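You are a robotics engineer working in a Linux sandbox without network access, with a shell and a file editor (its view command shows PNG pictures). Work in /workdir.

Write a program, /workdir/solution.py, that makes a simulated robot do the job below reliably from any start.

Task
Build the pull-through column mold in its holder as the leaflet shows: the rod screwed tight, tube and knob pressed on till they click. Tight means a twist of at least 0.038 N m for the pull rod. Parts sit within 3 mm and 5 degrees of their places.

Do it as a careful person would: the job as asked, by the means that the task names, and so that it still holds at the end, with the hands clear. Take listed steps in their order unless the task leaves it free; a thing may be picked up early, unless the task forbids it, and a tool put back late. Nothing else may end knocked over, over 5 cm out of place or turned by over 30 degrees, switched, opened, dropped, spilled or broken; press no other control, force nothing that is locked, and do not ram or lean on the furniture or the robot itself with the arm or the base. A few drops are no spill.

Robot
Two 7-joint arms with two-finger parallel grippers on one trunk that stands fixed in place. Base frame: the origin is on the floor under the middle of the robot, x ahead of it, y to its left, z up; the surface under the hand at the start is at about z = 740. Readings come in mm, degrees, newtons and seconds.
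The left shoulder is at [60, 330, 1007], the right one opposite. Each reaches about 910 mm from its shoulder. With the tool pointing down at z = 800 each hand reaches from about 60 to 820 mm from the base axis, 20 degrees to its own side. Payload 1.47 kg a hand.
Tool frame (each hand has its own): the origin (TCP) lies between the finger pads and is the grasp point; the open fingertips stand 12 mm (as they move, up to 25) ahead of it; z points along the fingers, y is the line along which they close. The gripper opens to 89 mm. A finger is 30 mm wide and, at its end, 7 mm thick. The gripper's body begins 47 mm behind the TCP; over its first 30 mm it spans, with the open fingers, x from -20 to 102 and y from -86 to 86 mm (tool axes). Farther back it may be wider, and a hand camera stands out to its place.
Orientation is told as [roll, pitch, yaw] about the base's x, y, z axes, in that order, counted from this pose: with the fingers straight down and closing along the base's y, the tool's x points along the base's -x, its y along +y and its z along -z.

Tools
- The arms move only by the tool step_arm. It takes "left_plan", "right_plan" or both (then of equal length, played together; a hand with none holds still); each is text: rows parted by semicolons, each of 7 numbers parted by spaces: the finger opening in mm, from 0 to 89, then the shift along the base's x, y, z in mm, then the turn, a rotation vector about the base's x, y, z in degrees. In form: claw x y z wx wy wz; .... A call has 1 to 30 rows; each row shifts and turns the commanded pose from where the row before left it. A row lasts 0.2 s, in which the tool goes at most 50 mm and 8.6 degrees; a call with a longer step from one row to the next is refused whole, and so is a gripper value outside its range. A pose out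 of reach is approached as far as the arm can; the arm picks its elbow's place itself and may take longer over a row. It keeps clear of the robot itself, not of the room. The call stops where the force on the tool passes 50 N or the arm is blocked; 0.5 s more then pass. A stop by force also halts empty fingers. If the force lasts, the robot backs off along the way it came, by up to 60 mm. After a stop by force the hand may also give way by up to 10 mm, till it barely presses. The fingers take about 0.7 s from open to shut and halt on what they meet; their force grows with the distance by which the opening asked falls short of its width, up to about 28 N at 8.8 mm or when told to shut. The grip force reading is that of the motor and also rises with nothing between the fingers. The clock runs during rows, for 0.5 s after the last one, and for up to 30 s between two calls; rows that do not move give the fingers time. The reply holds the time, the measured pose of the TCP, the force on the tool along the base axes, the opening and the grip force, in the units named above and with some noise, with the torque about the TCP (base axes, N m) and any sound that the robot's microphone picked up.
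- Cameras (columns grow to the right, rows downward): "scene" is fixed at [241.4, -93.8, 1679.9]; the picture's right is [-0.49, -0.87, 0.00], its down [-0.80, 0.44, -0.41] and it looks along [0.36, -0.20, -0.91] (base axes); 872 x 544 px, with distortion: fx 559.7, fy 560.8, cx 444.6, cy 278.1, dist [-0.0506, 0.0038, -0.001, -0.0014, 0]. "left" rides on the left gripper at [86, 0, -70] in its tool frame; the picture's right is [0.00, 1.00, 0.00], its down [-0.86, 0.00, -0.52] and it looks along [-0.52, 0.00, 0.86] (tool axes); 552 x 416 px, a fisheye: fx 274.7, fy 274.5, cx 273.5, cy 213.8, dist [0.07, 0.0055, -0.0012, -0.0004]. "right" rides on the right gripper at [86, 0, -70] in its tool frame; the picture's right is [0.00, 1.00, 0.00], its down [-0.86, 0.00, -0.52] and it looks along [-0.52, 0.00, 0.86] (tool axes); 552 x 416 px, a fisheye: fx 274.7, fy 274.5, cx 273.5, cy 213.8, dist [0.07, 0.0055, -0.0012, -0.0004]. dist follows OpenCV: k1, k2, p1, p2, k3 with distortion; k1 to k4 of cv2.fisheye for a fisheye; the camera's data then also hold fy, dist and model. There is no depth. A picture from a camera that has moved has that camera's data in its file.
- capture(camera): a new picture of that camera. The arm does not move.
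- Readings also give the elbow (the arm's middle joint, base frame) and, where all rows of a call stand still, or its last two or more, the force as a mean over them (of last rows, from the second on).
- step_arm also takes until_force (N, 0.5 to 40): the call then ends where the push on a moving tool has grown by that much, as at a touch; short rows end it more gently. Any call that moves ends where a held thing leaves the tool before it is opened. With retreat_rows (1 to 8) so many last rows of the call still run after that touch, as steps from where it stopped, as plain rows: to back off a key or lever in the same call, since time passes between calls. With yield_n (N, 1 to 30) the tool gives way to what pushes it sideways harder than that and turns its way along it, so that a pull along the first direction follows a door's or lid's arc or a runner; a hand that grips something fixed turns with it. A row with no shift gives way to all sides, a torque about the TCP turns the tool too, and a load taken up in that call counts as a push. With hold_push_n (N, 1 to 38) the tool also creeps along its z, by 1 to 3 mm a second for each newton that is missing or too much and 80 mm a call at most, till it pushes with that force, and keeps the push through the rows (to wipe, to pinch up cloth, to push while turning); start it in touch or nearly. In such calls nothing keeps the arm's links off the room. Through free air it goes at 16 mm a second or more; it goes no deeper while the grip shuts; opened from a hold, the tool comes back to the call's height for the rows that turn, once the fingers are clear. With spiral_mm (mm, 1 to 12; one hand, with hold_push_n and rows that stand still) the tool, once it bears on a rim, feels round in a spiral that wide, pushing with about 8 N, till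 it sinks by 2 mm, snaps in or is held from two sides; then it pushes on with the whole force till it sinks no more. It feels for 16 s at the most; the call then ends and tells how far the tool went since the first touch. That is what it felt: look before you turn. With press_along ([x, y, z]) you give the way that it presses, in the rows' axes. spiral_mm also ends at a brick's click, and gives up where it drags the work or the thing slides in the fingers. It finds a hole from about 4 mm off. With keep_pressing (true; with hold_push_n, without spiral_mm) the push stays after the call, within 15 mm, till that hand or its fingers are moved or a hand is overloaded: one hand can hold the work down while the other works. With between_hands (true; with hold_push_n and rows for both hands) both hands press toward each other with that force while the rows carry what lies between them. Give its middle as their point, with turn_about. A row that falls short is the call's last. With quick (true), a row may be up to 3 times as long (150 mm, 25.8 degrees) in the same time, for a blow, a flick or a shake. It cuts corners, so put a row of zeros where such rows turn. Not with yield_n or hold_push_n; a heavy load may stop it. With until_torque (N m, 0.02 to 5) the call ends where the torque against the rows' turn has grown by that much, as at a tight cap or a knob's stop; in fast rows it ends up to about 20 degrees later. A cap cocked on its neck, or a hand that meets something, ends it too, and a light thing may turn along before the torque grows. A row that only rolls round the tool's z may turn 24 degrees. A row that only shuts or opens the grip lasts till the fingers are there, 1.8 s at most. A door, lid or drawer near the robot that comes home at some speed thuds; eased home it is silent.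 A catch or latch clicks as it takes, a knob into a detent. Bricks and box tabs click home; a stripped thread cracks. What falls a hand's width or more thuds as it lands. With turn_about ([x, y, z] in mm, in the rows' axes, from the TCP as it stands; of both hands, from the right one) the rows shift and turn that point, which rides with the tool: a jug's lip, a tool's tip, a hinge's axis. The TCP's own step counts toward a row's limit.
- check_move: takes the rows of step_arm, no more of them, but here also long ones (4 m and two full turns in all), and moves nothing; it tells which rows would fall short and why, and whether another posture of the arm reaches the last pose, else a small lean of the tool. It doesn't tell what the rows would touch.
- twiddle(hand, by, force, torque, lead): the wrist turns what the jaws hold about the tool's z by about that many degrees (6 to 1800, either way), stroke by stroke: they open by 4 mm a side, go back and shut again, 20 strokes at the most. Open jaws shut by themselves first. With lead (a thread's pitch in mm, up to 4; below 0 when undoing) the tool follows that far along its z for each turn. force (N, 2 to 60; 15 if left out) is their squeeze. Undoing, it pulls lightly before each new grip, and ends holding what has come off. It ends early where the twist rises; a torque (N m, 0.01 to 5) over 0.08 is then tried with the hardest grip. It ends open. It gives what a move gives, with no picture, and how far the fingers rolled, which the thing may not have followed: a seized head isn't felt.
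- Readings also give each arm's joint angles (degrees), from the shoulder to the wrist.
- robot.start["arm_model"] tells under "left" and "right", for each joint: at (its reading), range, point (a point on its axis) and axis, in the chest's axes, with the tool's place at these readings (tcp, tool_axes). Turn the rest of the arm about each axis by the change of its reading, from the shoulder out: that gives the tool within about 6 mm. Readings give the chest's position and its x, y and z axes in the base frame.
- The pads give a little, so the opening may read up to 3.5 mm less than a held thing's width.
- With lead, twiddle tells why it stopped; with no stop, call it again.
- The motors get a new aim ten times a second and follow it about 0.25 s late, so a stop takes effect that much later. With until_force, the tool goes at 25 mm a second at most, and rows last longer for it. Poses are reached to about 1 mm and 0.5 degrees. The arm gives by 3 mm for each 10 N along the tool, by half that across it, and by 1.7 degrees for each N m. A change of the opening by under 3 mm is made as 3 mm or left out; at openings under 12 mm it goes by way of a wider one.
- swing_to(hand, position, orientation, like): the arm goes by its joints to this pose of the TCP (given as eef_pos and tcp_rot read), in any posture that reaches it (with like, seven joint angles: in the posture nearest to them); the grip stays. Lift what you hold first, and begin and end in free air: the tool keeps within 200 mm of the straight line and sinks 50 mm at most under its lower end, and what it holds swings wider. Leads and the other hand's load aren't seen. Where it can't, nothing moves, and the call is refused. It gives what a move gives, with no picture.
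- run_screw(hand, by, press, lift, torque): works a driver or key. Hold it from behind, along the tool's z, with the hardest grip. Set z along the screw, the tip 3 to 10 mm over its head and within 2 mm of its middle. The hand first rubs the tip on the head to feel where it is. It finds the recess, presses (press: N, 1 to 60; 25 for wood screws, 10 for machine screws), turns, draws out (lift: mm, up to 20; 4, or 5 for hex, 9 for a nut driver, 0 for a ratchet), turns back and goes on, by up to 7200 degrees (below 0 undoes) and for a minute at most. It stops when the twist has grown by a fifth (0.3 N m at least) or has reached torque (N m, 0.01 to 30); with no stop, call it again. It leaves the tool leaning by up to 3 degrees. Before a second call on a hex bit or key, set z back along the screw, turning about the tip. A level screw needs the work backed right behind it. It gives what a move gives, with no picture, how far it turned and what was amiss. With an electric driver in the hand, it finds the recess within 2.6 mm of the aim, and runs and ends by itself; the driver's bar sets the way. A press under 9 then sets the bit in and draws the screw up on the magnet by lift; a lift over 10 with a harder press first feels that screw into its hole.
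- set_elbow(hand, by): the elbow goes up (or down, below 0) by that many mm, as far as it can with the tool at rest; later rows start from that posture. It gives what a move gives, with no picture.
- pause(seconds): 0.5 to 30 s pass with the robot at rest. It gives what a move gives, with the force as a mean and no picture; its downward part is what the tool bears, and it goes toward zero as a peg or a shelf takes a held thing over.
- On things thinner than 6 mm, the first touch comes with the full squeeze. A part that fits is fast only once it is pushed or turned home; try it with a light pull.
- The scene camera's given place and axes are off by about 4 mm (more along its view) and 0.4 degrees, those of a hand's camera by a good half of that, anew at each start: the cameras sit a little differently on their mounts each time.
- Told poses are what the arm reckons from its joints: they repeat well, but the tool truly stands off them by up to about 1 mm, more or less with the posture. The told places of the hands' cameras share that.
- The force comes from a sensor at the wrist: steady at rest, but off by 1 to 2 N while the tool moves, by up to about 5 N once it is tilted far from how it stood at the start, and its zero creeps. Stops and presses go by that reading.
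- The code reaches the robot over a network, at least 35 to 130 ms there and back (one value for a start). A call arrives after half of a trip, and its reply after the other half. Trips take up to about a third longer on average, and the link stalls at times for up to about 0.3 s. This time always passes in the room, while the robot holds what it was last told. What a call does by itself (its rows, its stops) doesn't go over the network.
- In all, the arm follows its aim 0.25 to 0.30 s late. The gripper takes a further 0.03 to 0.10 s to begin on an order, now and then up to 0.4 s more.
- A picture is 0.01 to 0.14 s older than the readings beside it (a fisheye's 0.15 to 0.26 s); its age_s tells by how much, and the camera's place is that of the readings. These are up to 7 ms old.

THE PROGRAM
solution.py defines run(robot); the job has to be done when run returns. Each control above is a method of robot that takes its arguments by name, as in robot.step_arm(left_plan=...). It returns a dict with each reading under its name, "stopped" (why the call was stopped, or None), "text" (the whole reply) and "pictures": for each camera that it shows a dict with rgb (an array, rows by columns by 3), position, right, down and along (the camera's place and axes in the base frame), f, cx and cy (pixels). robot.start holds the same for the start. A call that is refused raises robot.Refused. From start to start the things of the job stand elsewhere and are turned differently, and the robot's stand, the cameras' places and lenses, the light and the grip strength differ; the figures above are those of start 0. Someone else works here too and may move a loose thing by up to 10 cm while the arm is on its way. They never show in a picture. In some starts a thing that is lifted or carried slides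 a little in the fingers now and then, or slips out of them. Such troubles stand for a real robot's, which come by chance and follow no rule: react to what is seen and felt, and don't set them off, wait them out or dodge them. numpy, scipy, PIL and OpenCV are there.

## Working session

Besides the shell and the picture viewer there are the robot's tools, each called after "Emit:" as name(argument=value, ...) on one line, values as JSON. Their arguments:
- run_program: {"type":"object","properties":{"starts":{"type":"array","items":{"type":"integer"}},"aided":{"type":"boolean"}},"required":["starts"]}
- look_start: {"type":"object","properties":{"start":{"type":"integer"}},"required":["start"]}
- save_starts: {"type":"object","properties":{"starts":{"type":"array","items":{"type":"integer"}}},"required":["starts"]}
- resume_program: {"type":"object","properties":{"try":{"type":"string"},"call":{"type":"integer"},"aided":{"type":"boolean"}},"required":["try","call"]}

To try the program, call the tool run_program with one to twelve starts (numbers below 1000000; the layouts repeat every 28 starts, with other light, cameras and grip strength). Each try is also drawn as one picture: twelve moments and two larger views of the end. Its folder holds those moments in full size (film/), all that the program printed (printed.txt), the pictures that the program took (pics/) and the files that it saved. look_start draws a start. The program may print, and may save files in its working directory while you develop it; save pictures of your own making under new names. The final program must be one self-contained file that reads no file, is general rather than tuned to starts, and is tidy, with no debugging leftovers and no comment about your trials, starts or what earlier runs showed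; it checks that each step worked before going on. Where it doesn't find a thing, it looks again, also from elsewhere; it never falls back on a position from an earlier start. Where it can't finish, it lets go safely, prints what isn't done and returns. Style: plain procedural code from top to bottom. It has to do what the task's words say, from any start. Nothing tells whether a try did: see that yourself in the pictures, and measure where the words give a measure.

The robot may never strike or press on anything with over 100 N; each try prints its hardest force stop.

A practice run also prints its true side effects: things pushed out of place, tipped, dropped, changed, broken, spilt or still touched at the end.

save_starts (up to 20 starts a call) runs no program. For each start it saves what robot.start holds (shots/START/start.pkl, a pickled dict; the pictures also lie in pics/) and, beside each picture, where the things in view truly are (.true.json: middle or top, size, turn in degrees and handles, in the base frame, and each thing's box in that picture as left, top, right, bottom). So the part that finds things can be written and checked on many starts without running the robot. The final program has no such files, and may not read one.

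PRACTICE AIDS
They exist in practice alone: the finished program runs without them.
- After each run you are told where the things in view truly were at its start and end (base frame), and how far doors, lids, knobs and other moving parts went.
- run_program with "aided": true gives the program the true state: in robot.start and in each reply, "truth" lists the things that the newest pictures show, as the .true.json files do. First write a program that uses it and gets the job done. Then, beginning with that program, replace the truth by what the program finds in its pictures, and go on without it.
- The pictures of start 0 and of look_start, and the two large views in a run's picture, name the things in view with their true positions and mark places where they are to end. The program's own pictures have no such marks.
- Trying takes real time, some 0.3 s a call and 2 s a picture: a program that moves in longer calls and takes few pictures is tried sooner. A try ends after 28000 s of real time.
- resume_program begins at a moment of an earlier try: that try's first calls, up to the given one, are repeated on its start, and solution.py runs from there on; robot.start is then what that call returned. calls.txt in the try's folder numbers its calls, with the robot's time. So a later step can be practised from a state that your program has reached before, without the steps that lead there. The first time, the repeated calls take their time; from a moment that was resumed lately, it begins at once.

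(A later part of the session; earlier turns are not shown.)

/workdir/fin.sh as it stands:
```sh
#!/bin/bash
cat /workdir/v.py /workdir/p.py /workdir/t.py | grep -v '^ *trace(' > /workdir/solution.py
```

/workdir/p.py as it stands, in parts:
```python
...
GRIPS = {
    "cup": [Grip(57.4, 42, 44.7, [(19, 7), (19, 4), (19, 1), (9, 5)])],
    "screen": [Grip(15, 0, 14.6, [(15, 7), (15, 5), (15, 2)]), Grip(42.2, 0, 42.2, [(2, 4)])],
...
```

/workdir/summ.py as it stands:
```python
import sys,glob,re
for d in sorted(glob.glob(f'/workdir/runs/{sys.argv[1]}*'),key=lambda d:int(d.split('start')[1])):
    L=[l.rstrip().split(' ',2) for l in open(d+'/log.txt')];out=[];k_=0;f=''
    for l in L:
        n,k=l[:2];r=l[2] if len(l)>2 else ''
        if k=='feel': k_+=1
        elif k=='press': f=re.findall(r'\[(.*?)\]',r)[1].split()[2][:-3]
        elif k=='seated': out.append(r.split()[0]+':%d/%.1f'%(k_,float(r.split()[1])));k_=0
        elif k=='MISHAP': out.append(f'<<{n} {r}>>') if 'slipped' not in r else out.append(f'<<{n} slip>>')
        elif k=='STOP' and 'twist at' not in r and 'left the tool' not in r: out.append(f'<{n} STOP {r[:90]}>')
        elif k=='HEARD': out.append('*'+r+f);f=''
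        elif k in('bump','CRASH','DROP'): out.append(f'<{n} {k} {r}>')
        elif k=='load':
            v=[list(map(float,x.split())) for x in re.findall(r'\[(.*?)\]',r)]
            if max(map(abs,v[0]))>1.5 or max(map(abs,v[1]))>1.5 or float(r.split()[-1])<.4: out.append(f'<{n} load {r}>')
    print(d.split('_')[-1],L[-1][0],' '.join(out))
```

```bash
cd /workdir && python summ.py 040; grep -a -h "gripped cup\|load cup" runs/040*/log.txt | cut -c1-100
```

```text
start67 314 cup:1/-0.6 screen:1/0.2 rod:1/-0.7 tube:5/-0.1 *snap12 lid:1/1.8 cone:1/0.6 knob:1/0.0 *snap19
start68 381 <44 load cup [1.67 -0.24 0.63] [0.04 -0.16 -0.09] 0.63> cup:2/0.1 screen:2/0.1 rod:1/-0.3 <163 load tube [3.30 0.27 3.55] [-0.03 0.16 0.04] 0.68> <175 load tube [-1.53 -0.05 0.48] [0.07 -1.99 -0.03] 0.67> <<175 the tube has slid too far in the fingers>> tube:7/0.3 *snap25 lid:1/2.2 cone:2/0.8 knob:1/0.3 *snap18
start69 348 cup:5/-0.5 screen:2/0.1 rod:2/-0.3 tube:13/1.1 *snap13 lid:1/2.3 cone:1/0.6 knob:1/0.4 *snap24
start70 333 <42 load cup [0.02 -0.02 7.87] [0.02 0.17 0.03] 0.70> cup:4/-0.8 screen:5/0.1 rod:1/-0.3 <166 load tube [0.77 -0.09 3.03] [0.06 -0.23 -0.05] 0.99> tube:3/-0.4 *snap22 lid:1/1.8 cone:2/0.5 knob:1/0.6 *snap20
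start71 330 cup:1/-1.0 screen:2/-0.1 <100 load rod [-0.56 0.15 13.85] [-0.04 -0.04 0.00] 0.78> rod:1/-0.8 <151 load tube [-0.80 -0.52 6.44] [-0.03 -2.19 -0.08] 0.93> tube:7/-0.5 *snap24 <224 load lid [-0.26 0.03 9.47] [-0.00 -0.40 0.03] 0.91> lid:1/-0.9 cone:1/0.3 knob:1/0.3 *snap25
start72 337 cup:4/-1.2 screen:4/-0.8 rod:1/-0.9 tube:7/-0.6 *snap15 lid:1/1.0 cone:3/0.2 knob:1/-0.0 *snap25
start73 321 cup:1/-0.7 screen:2/-0.2 rod:1/-0.3 tube:3/0.5 *snap30 lid:1/1.3 cone:2/0.6 knob:1/0.3 *snap15
start74 318 cup:3/-0.6 screen:2/-0.2 rod:2/-0.0 tube:1/-0.1 *snap26 lid:1/2.7 cone:1/0.4 knob:1/0.0 *snap16
38 gripped cup 45.70 8.80 [-0.60 -0.50 4.00] [-0.51 0.35 1.97]
42 load cup [1.13 -0.29 0.58] [0.01 -0.06 0.05] 0.63
47 load cup [0.05 -0.05 -0.06] [-0.02 -0.04 0.02] 0.60
40 gripped cup 45.20 9.60 [-1.20 0.10 3.60] [2.59 0.66 3.63]
44 load cup [1.67 -0.24 0.63] [0.04 -0.16 -0.09] 0.63
51 load cup [0.07 -0.08 -0.07] [0.03 -0.09 -0.08] 0.59
38 gripped cup 46.00 9.10 [0.70 0.40 2.90] [-0.48 0.32 1.97]
42 load cup [-0.07 -0.14 0.31] [-0.03 -0.00 0.08] 0.56
55 load cup [-0.09 -0.13 0.05] [0.00 -0.00 0.02] 0.50
38 gripped cup 44.80 11.00 [-1.50 0.10 7.90] [-1.17 -0.08 1.62]
42 load cup [0.02 -0.02 7.87] [0.02 0.17 0.03] 0.70
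53 load cup [-0.09 -0.01 0.01] [-0.01 0.02 0.03] 0.71
38 gripped cup 45.90 13.50 [1.10 0.50 3.30] [-1.43 0.68 1.71]
42 load cup [0.57 -0.29 0.80] [0.01 -0.04 0.00] 0.60
47 load cup [0.04 -0.13 0.00] [-0.04 -0.13 -0.00] 0.62
38 gripped cup 44.90 8.90 [0.50 -0.40 4.20] [-1.35 -0.38 2.35]
42 load cup [0.64 0.13 0.72] [0.01 -0.03 -0.02] 0.63
53 load cup [-0.22 0.14 0.13] [0.01 -0.06 0.04] 0.67
38 gripped cup 45.70 8.60 [-1.40 -1.00 5.00] [0.58 0.47 2.10]
42 load cup [0.57 -0.16 0.28] [0.00 -0.04 -0.00] 0.50
47 load cup [-0.19 -0.23 0.09] [-0.02 -0.05 -0.04] 0.54
38 gripped cup 45.60 8.80 [-1.10 -0.20 4.40] [-1.13 0.54 1.62]
42 load cup [0.20 -0.30 0.42] [0.03 -0.06 0.01] 0.59
51 load cup [-0.17 -0.15 0.07] [-0.01 -0.07 0.01] 0.63
```

View /workdir/runs/040_start68/film.png

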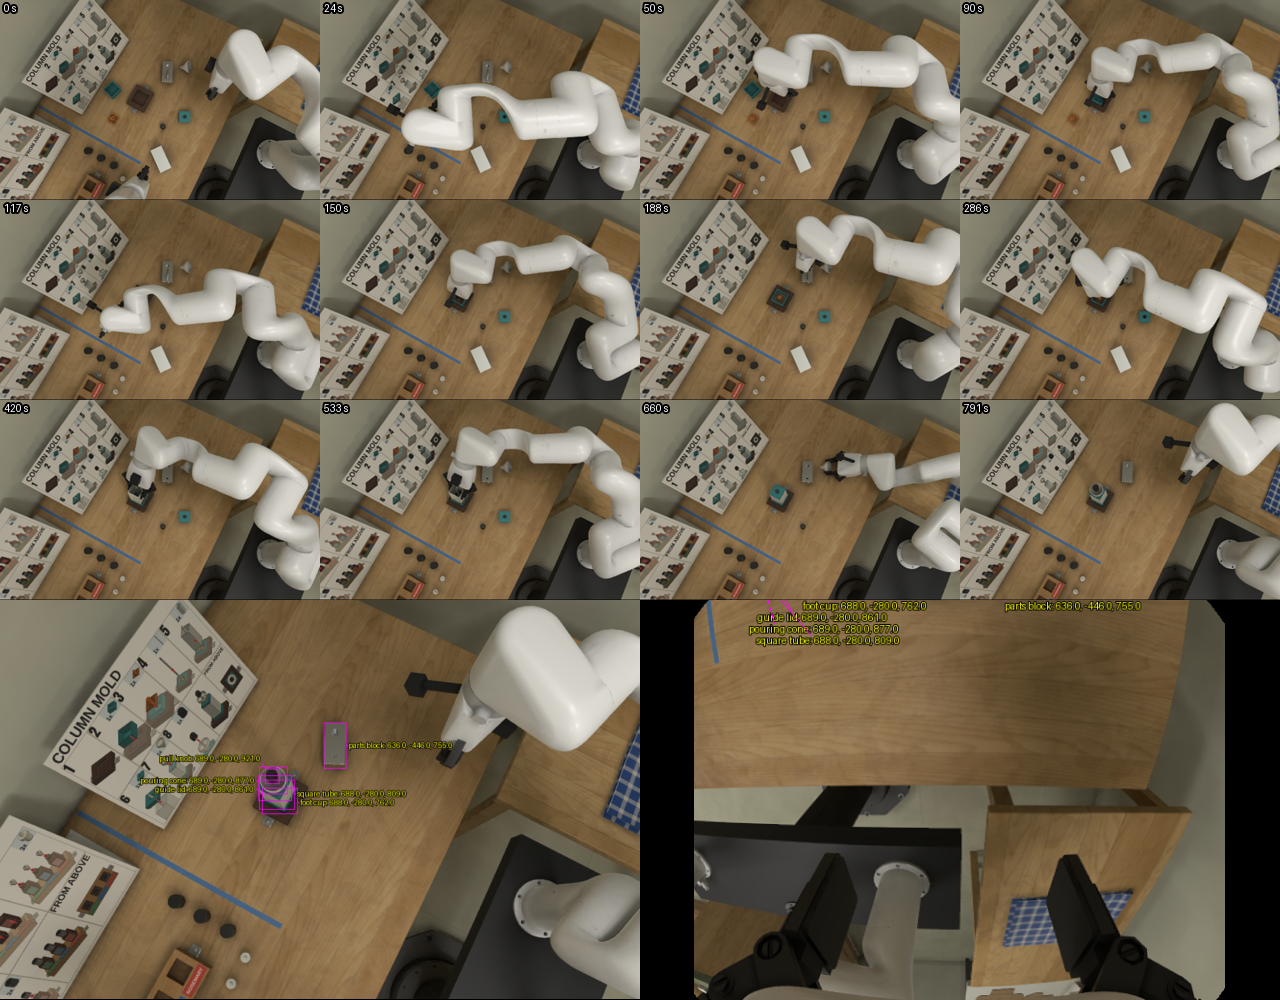

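```bash
cd /workdir; grep -a -n "^1[5-8][0-9] " runs/040_start68/log.txt | cut -c1-200 | tail -22
```

```text
88:153 load tube [1.18 0.18 -0.27] [-0.06 0.02 0.05] 0.54
89:153 rim cup [0.06 0.03 -0.03 -0.01 -0.00 0.01 0.12 -0.12 -0.00 -0.00 -0.02] [0.55 0.97]
90:158 slid? tube 149.56 162.89 [1.68 -0.00 0.45] [-2.78 0.00]
91:158 load tube [0.07 0.02 -0.05] [-0.06 -0.02 0.01] 0.59
92:158 rim cup [0.00 -0.01 -0.00 -0.01 -0.00 0.00 0.25 -0.08 0.00 -0.00 0.16] [0.59 0.53]
93:161 feel tube (0.00 0.00 0.00) (0.46 0.39 -0.18 19.38) [-0.40 -0.10 0.50]
94:163 slid? tube 146.45 180.91 [3.00 0.00 4.00] [0.00 0.00]
95:163 load tube [3.30 0.27 3.55] [-0.03 0.16 0.04] 0.68
96:163 rim cup [0.02 0.03 -0.02 -0.00 0.00 0.00 0.15 -0.12 0.00 -0.00 0.10] [0.68 0.73]
97:165 feel tube (0.00 0.00 0.00) (-0.16 -0.23 0.15 14.49) [-0.20 -0.30 0.80]
98:167 feel tube (0.00 0.60 0.00) (-0.36 0.97 0.15 14.29) [-0.10 -0.10 1.00]
99:169 feel tube (0.40 0.60 0.00) (1.20 0.58 0.15 15.27) [-0.10 -0.30 0.50]
100:171 feel tube (-0.20 0.40 0.00) (-0.44 -0.30 -0.35 13.57) [0.00 -0.50 0.70]
101:173 feel tube (-1.00 0.00 -0.40) (-1.41 0.62 -0.30 13.30) [0.10 -0.10 1.00]
102:175 slid? tube 163.55 210.67 [0.42 -0.00 -0.36] [-1.39 0.00]
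103:175 load tube [-1.53 -0.05 0.48] [0.07 -1.99 -0.03] 0.67
104:175 rim cup [-0.01 -0.01 0.03 0.01 -0.01 -0.00 0.09 -0.14 0.00 -0.00 0.09] [0.60 0.66]
105:175 MISHAP the tube has slid too far in the fingers
106:176 route 0 0 0 14 20.00
107:182 route 0 0 0 14 20.00
108:184 route 0 0 0 14 20.00
109:188 route 0 0 0 14 20.00
```

```bash
cd /workdir && sed -i 's/Grip(57.4, 42, 44.7,/Grip(57.4, 42, 45,/' p.py && ./fin.sh && sed -n 1,330p solution.py
```

```text
"""Builds the pull-through column mold in its holder, with the right hand and its camera.

Every part is found by fitting a model of it to pictures, taken with a grip that
is checked against everything else on the table, measured again in the fingers,
felt into its seat and then looked at.  Lengths are in mm and angles in degrees.
A pose is a 4 x 4 matrix; a part's own frame lies in the middle of its underside.
"""
import collections
import itertools
import types

import cv2
import numpy as np
from numpy.linalg import inv, norm
from scipy import ndimage
from scipy.spatial import KDTree
from scipy.spatial.transform import Rotation

ORDER = ["cup", "screen", "rod", "tube", "lid", "cone", "knob"]

# The outline of each thing, ring by ring: (height, radius) or (height, half x, half y).
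RINGS = {
    "holder": [(0, 0, 0), (0, 44, 49), (20, 44, 49), (20, 29.7, 29.7), (10, 29.7, 29.7), (10, 0, 0)],
    "block": [(0, 0, 0), (0, 50, 24), (30, 50, 24), (30, 0, 0)],
    "cup": [(0, 0, 0), (0, 28.7, 28.7), (25, 28.7, 28.7), (25, 25.5, 25.5), (9, 25.5, 25.5),
            (9, 21.3, 21.3), (5, 21.3, 21.3), (5, 0, 0)],
    "screen": [(0, 0, 0), (0, 21.1, 21.1), (3.8, 21.1, 21.1), (3.8, 18, 18), (3.7, 18, 18), (3.7, 7.5), (20, 7.5),
               (20, 2.9), (10, 2.9), (10, 0)],
    "rod": [(0, 0), (0, 2.5), (10, 2.5), (10, 4), (145, 4), (145, 2.5), (155, 2.5), (155, 0)],
    "tube": [(0, 22.7, 22.7), (0, 25, 25), (100, 25, 25), (100, 22.7, 22.7), (0, 22.7, 22.7), (0, 25, 25)],
    "lid": [(6, 8.5), (6, 19, 19), (0, 19, 19), (0, 21.3, 21.3), (6, 21.3, 21.3), (6, 24.8, 24.8),
            (16, 24.8, 24.8), (16, 8.5), (6, 8.5), (6, 19, 19)],
    "cone": [(0, 4.5), (0, 7.5), (14, 7.5), (14, 11.7), (17.5, 11.7), (34, 25.7), (44, 25.7), (44, 24),
             (35, 24), (16, 4.5), (0, 4.5), (0, 7.5)],
    "knob": [(0, 0), (0, 11.55), (18.5, 11.55), (19.8, 11.05), (22, 9), (22, 0)],
    "finger": [(0, 0, 0), (0, 14.5, 20), (2, 14.5, 20), (2, 15.5, 21), (7, 15.5, 21), (7, 0, 0)],
}
COLOUR = {"holder": "brown", "block": "pale", "cup": "teal", "screen": "orange", "rod": "pale",
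          "tube": "pale", "lid": "teal", "cone": "pale", "knob": "black"}
# The tilts at which a thing can rest on the table, the likeliest first.
RESTS = {"holder": [0], "block": [0], "cup": [0, 90, 180], "screen": [0, 128, 180], "rod": [90], "tube": [90, 0],
         "lid": [0, 90, 180], "cone": [0, 62, 180], "knob": [0, 90, 180]}
ROUND = ("rod", "cone", "knob")
EITHER_WAY_UP = ("rod", "tube")
# How sure a find has to be.
SURE = 1.05

DOWN = np.diag([-1.0, 1, -1, 1])
UP = np.array([0.0, 0, 1])

# What the program knows at the moment:
#   tool, opening, squeeze, force, heard  the right hand's readings     aim, claw  what it was last told
#   load, grip, held, taken               the part in it, the grip, its pose in the tool's frame, where it was taken
#   poses, built                          the things that were found, and those that are done
#   table, wood, clutter, open_floor      the table's height and colour, what else stands on it, where it is bare
#   mount                                 the camera's pose in the tool's frame
now = types.SimpleNamespace()


class Mishap(Exception):
    """A step that did not go as planned."""


# ---------------------------------------------------------------- geometry

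def frame(shift=(0, 0, 0), turn=(0, 0, 0)):
    """The pose with this origin and this rotation vector."""
    pose = np.eye(4)
    pose[:3, :3] = cv2.Rodrigues(np.radians(np.array(turn, float)))[0]
    pose[:3, 3] = shift
    return pose


def turn_of(pose):
    """A pose's rotation vector."""
    return Rotation.from_matrix(pose[:3, :3]).as_rotvec(degrees=True)


def tilt_of(pose):
    """The angle between a pose's z axis and the vertical."""
    return np.degrees(np.arccos(np.clip(pose[2, 2], -1, 1)))


def apply(pose, points):
    return np.asarray(points, float) @ pose[:3, :3].T + pose[:3, 3]


def unit(vectors):
    return vectors / np.maximum(norm(vectors, axis=-1, keepdims=True), 1e-9)


def loft(rings):
    """A model from its rings: pieces of edge with the faces on both sides, triangles and surface points."""
    angle = np.radians(np.arange(0, 360, 7.5))
    circle = np.c_[np.cos(angle), np.sin(angle)]
    square = circle / np.abs(circle).max(1, keepdims=True)
    corner = np.array([np.c_[circle * ring[1] if len(ring) == 2 else square * ring[1:], np.full(48, ring[0])]
                       for ring in rings])
    beside = np.roll(corner, -1, 1)
    normal = unit(np.cross(beside[1:] - corner[:-1], corner[1:] - beside[:-1]))
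    edges = [((corner[k] + beside[k]) / 2, beside[k] - corner[k], normal[k - 1], normal[k])
             for k in range(1, len(rings) - 1)]
    surface = list(corner)
    for k, rise in enumerate(np.diff(corner, axis=0)):
        count = int(norm(rise, axis=1).min() / 3) + 1
        for share in (np.arange(count) + 0.5) / count:
            surface.append(corner[k] + share * rise)
            if abs(rise[0, 2]) > 2:
                edges.append((surface[-1], rise / count, normal[k], np.roll(normal[k], 1, 0)))
    surface = np.concatenate([ring + share * (np.roll(ring, -1, 0) - ring)
                              for share in (0, 0.33, 0.67) for ring in surface])
    surface = surface[np.unique(np.round(surface / 3), axis=0, return_index=True)[1]]
    few = corner[:, 6::12] if all(len(ring) == 3 for ring in rings) else corner
    next_few = np.roll(few, -1, 1)
    triangles = np.concatenate([np.stack([few[:-1], next_few[:-1], next_few[1:]], 2),
                                np.stack([few[:-1], next_few[1:], few[1:]], 2)]).reshape(-1, 3, 3)
    point, along, face_a, face_b = (np.concatenate(column) for column in zip(*edges))
    corners = few.reshape(-1, 3)
    return dict(point=point, along=along, face_a=face_a, face_b=face_b, triangles=triangles, surface=surface,
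                corners=corners, middle=(corners.max(0) + corners.min(0)) / 2, half=np.ptp(corners, axis=0) / 2)


MODEL = {name: loft(rings) for name, rings in RINGS.items()}


def middle_of(name, pose):
    return apply(pose, MODEL[name]["middle"])


def resting(name, tilt, yaw, place):
    """The pose of a thing that rests on the table with its middle over a place."""
    pose = frame(turn=(0, 0, yaw)) @ frame(turn=(0, tilt, 0))
    lowest = apply(pose, MODEL[name]["corners"])[:, 2].min()
    return frame([*(place[:2] - middle_of(name, pose)[:2]), now.table - lowest]) @ pose


def surfaces(names):
    """Points all over some known things."""
    return np.concatenate([np.zeros((0, 3))] + [apply(now.poses[name], MODEL[name]["surface"]) for name in names])


def fingertip(opening):
    """How far the fingertips stand ahead of the TCP."""
    return np.sqrt(55 ** 2 - (opening / 2 - 9) ** 2) - 30


def hand_boxes(opening):
    """The hand as boxes in the tool's frame, each as its lowest and its highest corner."""
    gap, tip = opening / 2, fingertip(opening)
    finger = [(15.5, gap, gap + 7, tip - 42, tip), (8, gap, gap + 13, tip - 42, tip - 10),
              (14, gap, gap + 26, -50, tip - 36), (14, gap / 2, gap + 41, -90, -42)]
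    boxes = [[(-x, y0, z0), (x, y1, z1)] for x, y0, y1, z0, z1 in finger]
    boxes += [[(-x, -y1, z0), (x, -y0, z1)] for x, y0, y1, z0, z1 in finger]
    boxes += [[(-24, -52, -85), (24, 52, -47)], [(-38, -52, -160), (38, 52, -85)], [(-53, -17, -118), (0, 17, -83)],
              [(72, -16, -101), (109, 16, -65)], [(30, -16, -132), (90, 16, -90)], [(-45, -45, -300), (45, 45, -160)]]
    return np.array(boxes, float)


def box_corners(boxes):
    return np.stack([boxes[:, pick, [0, 1, 2]] for pick in itertools.product((0, 1), repeat=3)], 1)


# ---------------------------------------------------------------- pictures

def project(view, points):
    """Where points in the camera's frame lie in its picture."""
    off_axis = np.hypot(points[..., 0], points[..., 1])
    angle = np.arctan2(off_axis, points[..., 2])
    bent = angle * np.polyval([*view["dist"][3::-1], 1], angle ** 2) / np.maximum(off_axis, 1e-9)
    return points[..., :2] * bent[..., None] * (view["f"], view["fy"]) + (view["cx"], view["cy"])


def to_camera(view):
    """The change from the base frame to that of the camera which took a picture."""
    return inv(view["tool"] @ now.mount)


def pixels(view, points):
    """Where points in the base frame lie in a picture."""
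    return project(view, apply(to_camera(view), points))


def value_at(image, places):
    """An image's values at these pixels, and those of its border for pixels outside of it."""
    places = np.clip(places + 0.5, 0, (image.shape[1] - 1, image.shape[0] - 1)).astype(int)
    return image[places[..., 1], places[..., 0]]


def outline(places):
    return cv2.convexHull(places.astype(np.float32))[:, 0]


def silhouette(view, name, pose):
    return outline(pixels(view, apply(pose, MODEL[name]["corners"]))).round().astype(int)


def ramp(values, low, high):
    """A soft threshold: 0 at low, 1 at high."""
    return np.clip((values - low) / (high - low), 0, 1)


def develop(view, margin=5):
    """Balance a picture on the table's wood, sort its pixels by colour and mark those the hand leaves free."""
    view["image"] = cv2.GaussianBlur(view["rgb"] * np.float32((110, 90, 60) / now.wood), (0, 0), 0.7)
    smooth = cv2.GaussianBlur(view["image"], (0, 0), 0.7)
    red, green, blue = np.log((smooth + 1) / np.float32((111, 91, 61))).transpose(2, 0, 1)
    tape = ramp(blue - green, 0.45, 0.55) * ramp(green - red, 0.25, 0.35)
    teal = ramp(green - red, 0.35, 0.55) * (1 - tape)
    orange = ramp(red - blue, 0.22, 0.42) * ramp(red - green, 0.05, 0.15)
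    brown = ramp(red + 0.7 * blue - 1.7 * green, 0.03, 0.12) * ramp(green, -0.2, -0.5) * (1 - orange)
    plain = (1 - teal) * (1 - orange) * (1 - brown)
    light = green - 0.7 * (blue - red)
    pale = ramp(blue - red, 0.14, 0.3)
    view.update(teal=teal, orange=orange, brown=brown,
                black=(1 - teal) * (1 - 0.4 * np.maximum(brown, orange)) * ramp(light, -0.5, -0.85),
                pale=plain * pale * (1 - tape) * ramp(green, -0.9, -0.6),
                table=np.maximum(plain * (1 - pale) * ramp(light, -0.9, -0.65), cv2.dilate(tape, np.ones((5, 5)))))
    hand = np.ones(red.shape, np.uint8)
    cv2.circle(hand, (int(view["cx"]), int(view["cy"])), 325, 0, -1)
    for corners in box_corners(hand_boxes(view["opening"])[:8]):
        cv2.fillConvexPoly(hand, outline(project(view, apply(inv(now.mount), corners))).astype(int), 1)
    hand[int(project(view, apply(inv(now.mount), (17, 0, -47)))[1]):] = 1
    view["free"] = np.float32(1 - cv2.dilate(hand, np.ones((2 * margin + 1,) * 2, np.uint8)))
    view["free"][[0, -1]] = view["free"][:, [0, -1]] = 0


def finger_poses(opening):
    """The poses of both fingers' models in the tool's frame."""
    return [frame((0, side * opening / 2, fingertip(opening) - 21), (-90 * side, 0, 0)) for side in (-1, 1)]


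def hidden(points, triangles):
    """Which points lie behind one of the triangles, all in the camera's frame."""
    side_a, side_b, back = triangles[:, 1] - triangles[:, 0], triangles[:, 2] - triangles[:, 0], -triangles[:, 0]
    normal = np.cross(side_a, side_b)
    facing = -points @ normal.T
    facing[np.abs(facing) < 1e-9] = 1e-9
    a = points @ np.cross(side_b, back).T / facing
    b = points @ np.cross(back, side_a).T / facing
    share = (back * normal).sum(1) / facing
    return ((a >= 0) & (b >= 0) & (a + b <= 1) & (share > 0) & (share < 1 - 0.6 / norm(points, axis=1)[:, None])).any(1)


def edges_in_view(view, name, pose, others):
    """The pieces of a model's outline and creases that a picture should show; the pose is in the camera's frame."""
    model = MODEL[name]
    sight = unit(inv(pose)[:3, 3] - model["point"])
    a, b = (sight * model["face_a"]).sum(1), (sight * model["face_b"]).sum(1)
    crease = (model["face_a"] * model["face_b"]).sum(1) < 0.85
    shown = ((a > 0) != (b > 0)) | (crease & (np.minimum(a, b) > 0.12))
    points = apply(pose, model["point"])
    if name == "finger":
        shown &= (apply(now.mount, points)[:, 2] > fingertip(view["opening"]) - 22) & (model["point"][:, 2] != 2)
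    else:
        shown &= value_at(view["free"], project(view, points)) > 0
    shown = np.flatnonzero(shown)
    for other, where in [(name, pose)] + [(other, to_camera(view) @ where) for other, where in others.items()]:
        off = norm(np.cross(unit(points[shown]), middle_of(other, where)), axis=1)
        near = off < norm(MODEL[other]["half"])
        shown = np.setdiff1d(shown, shown[near][hidden(points[shown[near]], apply(where, MODEL[other]["triangles"]))])
    return model["point"][shown], model["along"][shown]


def match_edges(view, points, alongs, reach):
    """For each piece of edge: the picture's nearest edge, the way across it, its clearness and the piece's length."""
    start, end = project(view, points - alongs / 2), project(view, points + alongs / 2)
    place, along = project(view, points), unit(end - start)
    across = along[:, ::-1] * (-1, 1)
    steps = np.arange(-reach - 1, reach + 1.1, 0.5)
    profile = 0
    for aside in (-1.5, 0, 1.5):
        line = np.float32((place + aside * along)[:, None] + steps[:, None] * across[:, None])
        profile = profile + cv2.remap(view["image"], line, None, cv2.INTER_CUBIC, borderMode=cv2.BORDER_REPLICATE) / 3
    slope = norm(profile[:, 2:] - profile[:, :-2], axis=2)
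    peak = (slope[:, 1:-1] >= slope[:, 2:]) & (slope[:, 1:-1] > slope[:, :-2])
    worth = peak * np.sqrt(slope[:, 1:-1]) * np.exp(-(steps[2:-2] / reach) ** 2)
    best = worth.argmax(1)
    before, top, after = (slope[np.arange(len(best)), best + k] for k in range(3))
    offset = steps[best + 2] + np.clip(0.25 * (before - after) / np.minimum(before - 2 * top + after, -1e-6), -1, 1)
    return (place + offset[:, None] * across, across, ramp(top, 1.5, 8) * (worth.max(1) > 0),
            np.minimum(norm(end - start, axis=1), 6))


def align(items, poses_for, leeway, reaches):
    """Vary some numbers, from zero and within about their leeway, till models lie on the pictures' edges.

    An item is a picture, a model's name and the things that may hide it; poses_for gives each item's pose in
    the camera's frame.  Returns the numbers and, for each item, the lengths of edge that fit and that do not.
    """
    numbers = np.zeros(len(leeway))
    stiffness = np.diag(np.array(leeway, float) ** -2)
    lengths = np.zeros((len(items), 2))
    for reach in reaches:
        poses = poses_for(numbers)
        if reach in (reaches[0], 2):
            edges = {k: edges_in_view(view, name, poses[k], others) for k, (view, name, others) in enumerate(items)}
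            edges = {k: edge for k, edge in edges.items() if len(edge[0])}
        if not edges:
            return numbers, lengths
        found, across, clear, length = map(np.concatenate, zip(*(
            match_edges(items[k][0], apply(poses[k], point), along @ poses[k][:3, :3].T, reach)
            for k, (point, along) in edges.items())))

        def misses(trial):
            moved = poses_for(trial)
            places = np.concatenate([project(items[k][0], apply(moved[k], edge[0])) for k, edge in edges.items()])
            return ((places - found) * across).sum(1)

        miss = misses(numbers)
        gradient = np.array([misses(numbers + step) - miss for step in 0.01 * np.eye(len(numbers))]).T / 0.01
        for _ in range(4):
            weight = clear * length / 3 / (1 + (4 * miss / reach) ** 2)
            change = -np.linalg.solve(gradient.T * weight @ gradient + stiffness,
                                      gradient.T @ (weight * miss) + stiffness @ numbers)
            numbers, miss = numbers + change, miss + gradient @ change
    owner = np.concatenate([np.full(len(edge[0]), k) for k, edge in edges.items()])
    good = clear * (np.abs(miss) < 0.9)
    np.add.at(lengths, owner, np.c_[good, 1 - good] * length[:, None])
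    return numbers, lengths


def fit(name, pose, views, leeway, axes=np.eye(4), others=None, reaches=(6, 4, 2, 1.5, 1.5)):
    """Fit a thing's pose to pictures, with leeway along and about some axes through its middle.

    Returns the pose, the share of its edges that fit, and their length less half of those that do not,
    counted in lengths of its outline.
    """
    pivot = axes.copy()
    pivot[:3, 3] = middle_of(name, pose)
    cameras = [to_camera(view) for view in views]
```

```bash
cd /workdir && cp solution.py w/final_041.py && python -m pyflakes solution.py 2>&1 | head; grep -n -i "trace\|truth\|open(\|pickle\|start [0-9]\|trial" solution.py; awk 'length>120' solution.py | wc -l; wc -l solution.py
```

```text
python3.13: No module named pyflakes
304:        def misses(trial):
305:            moved = poses_for(trial)
0
1430 solution.py
```

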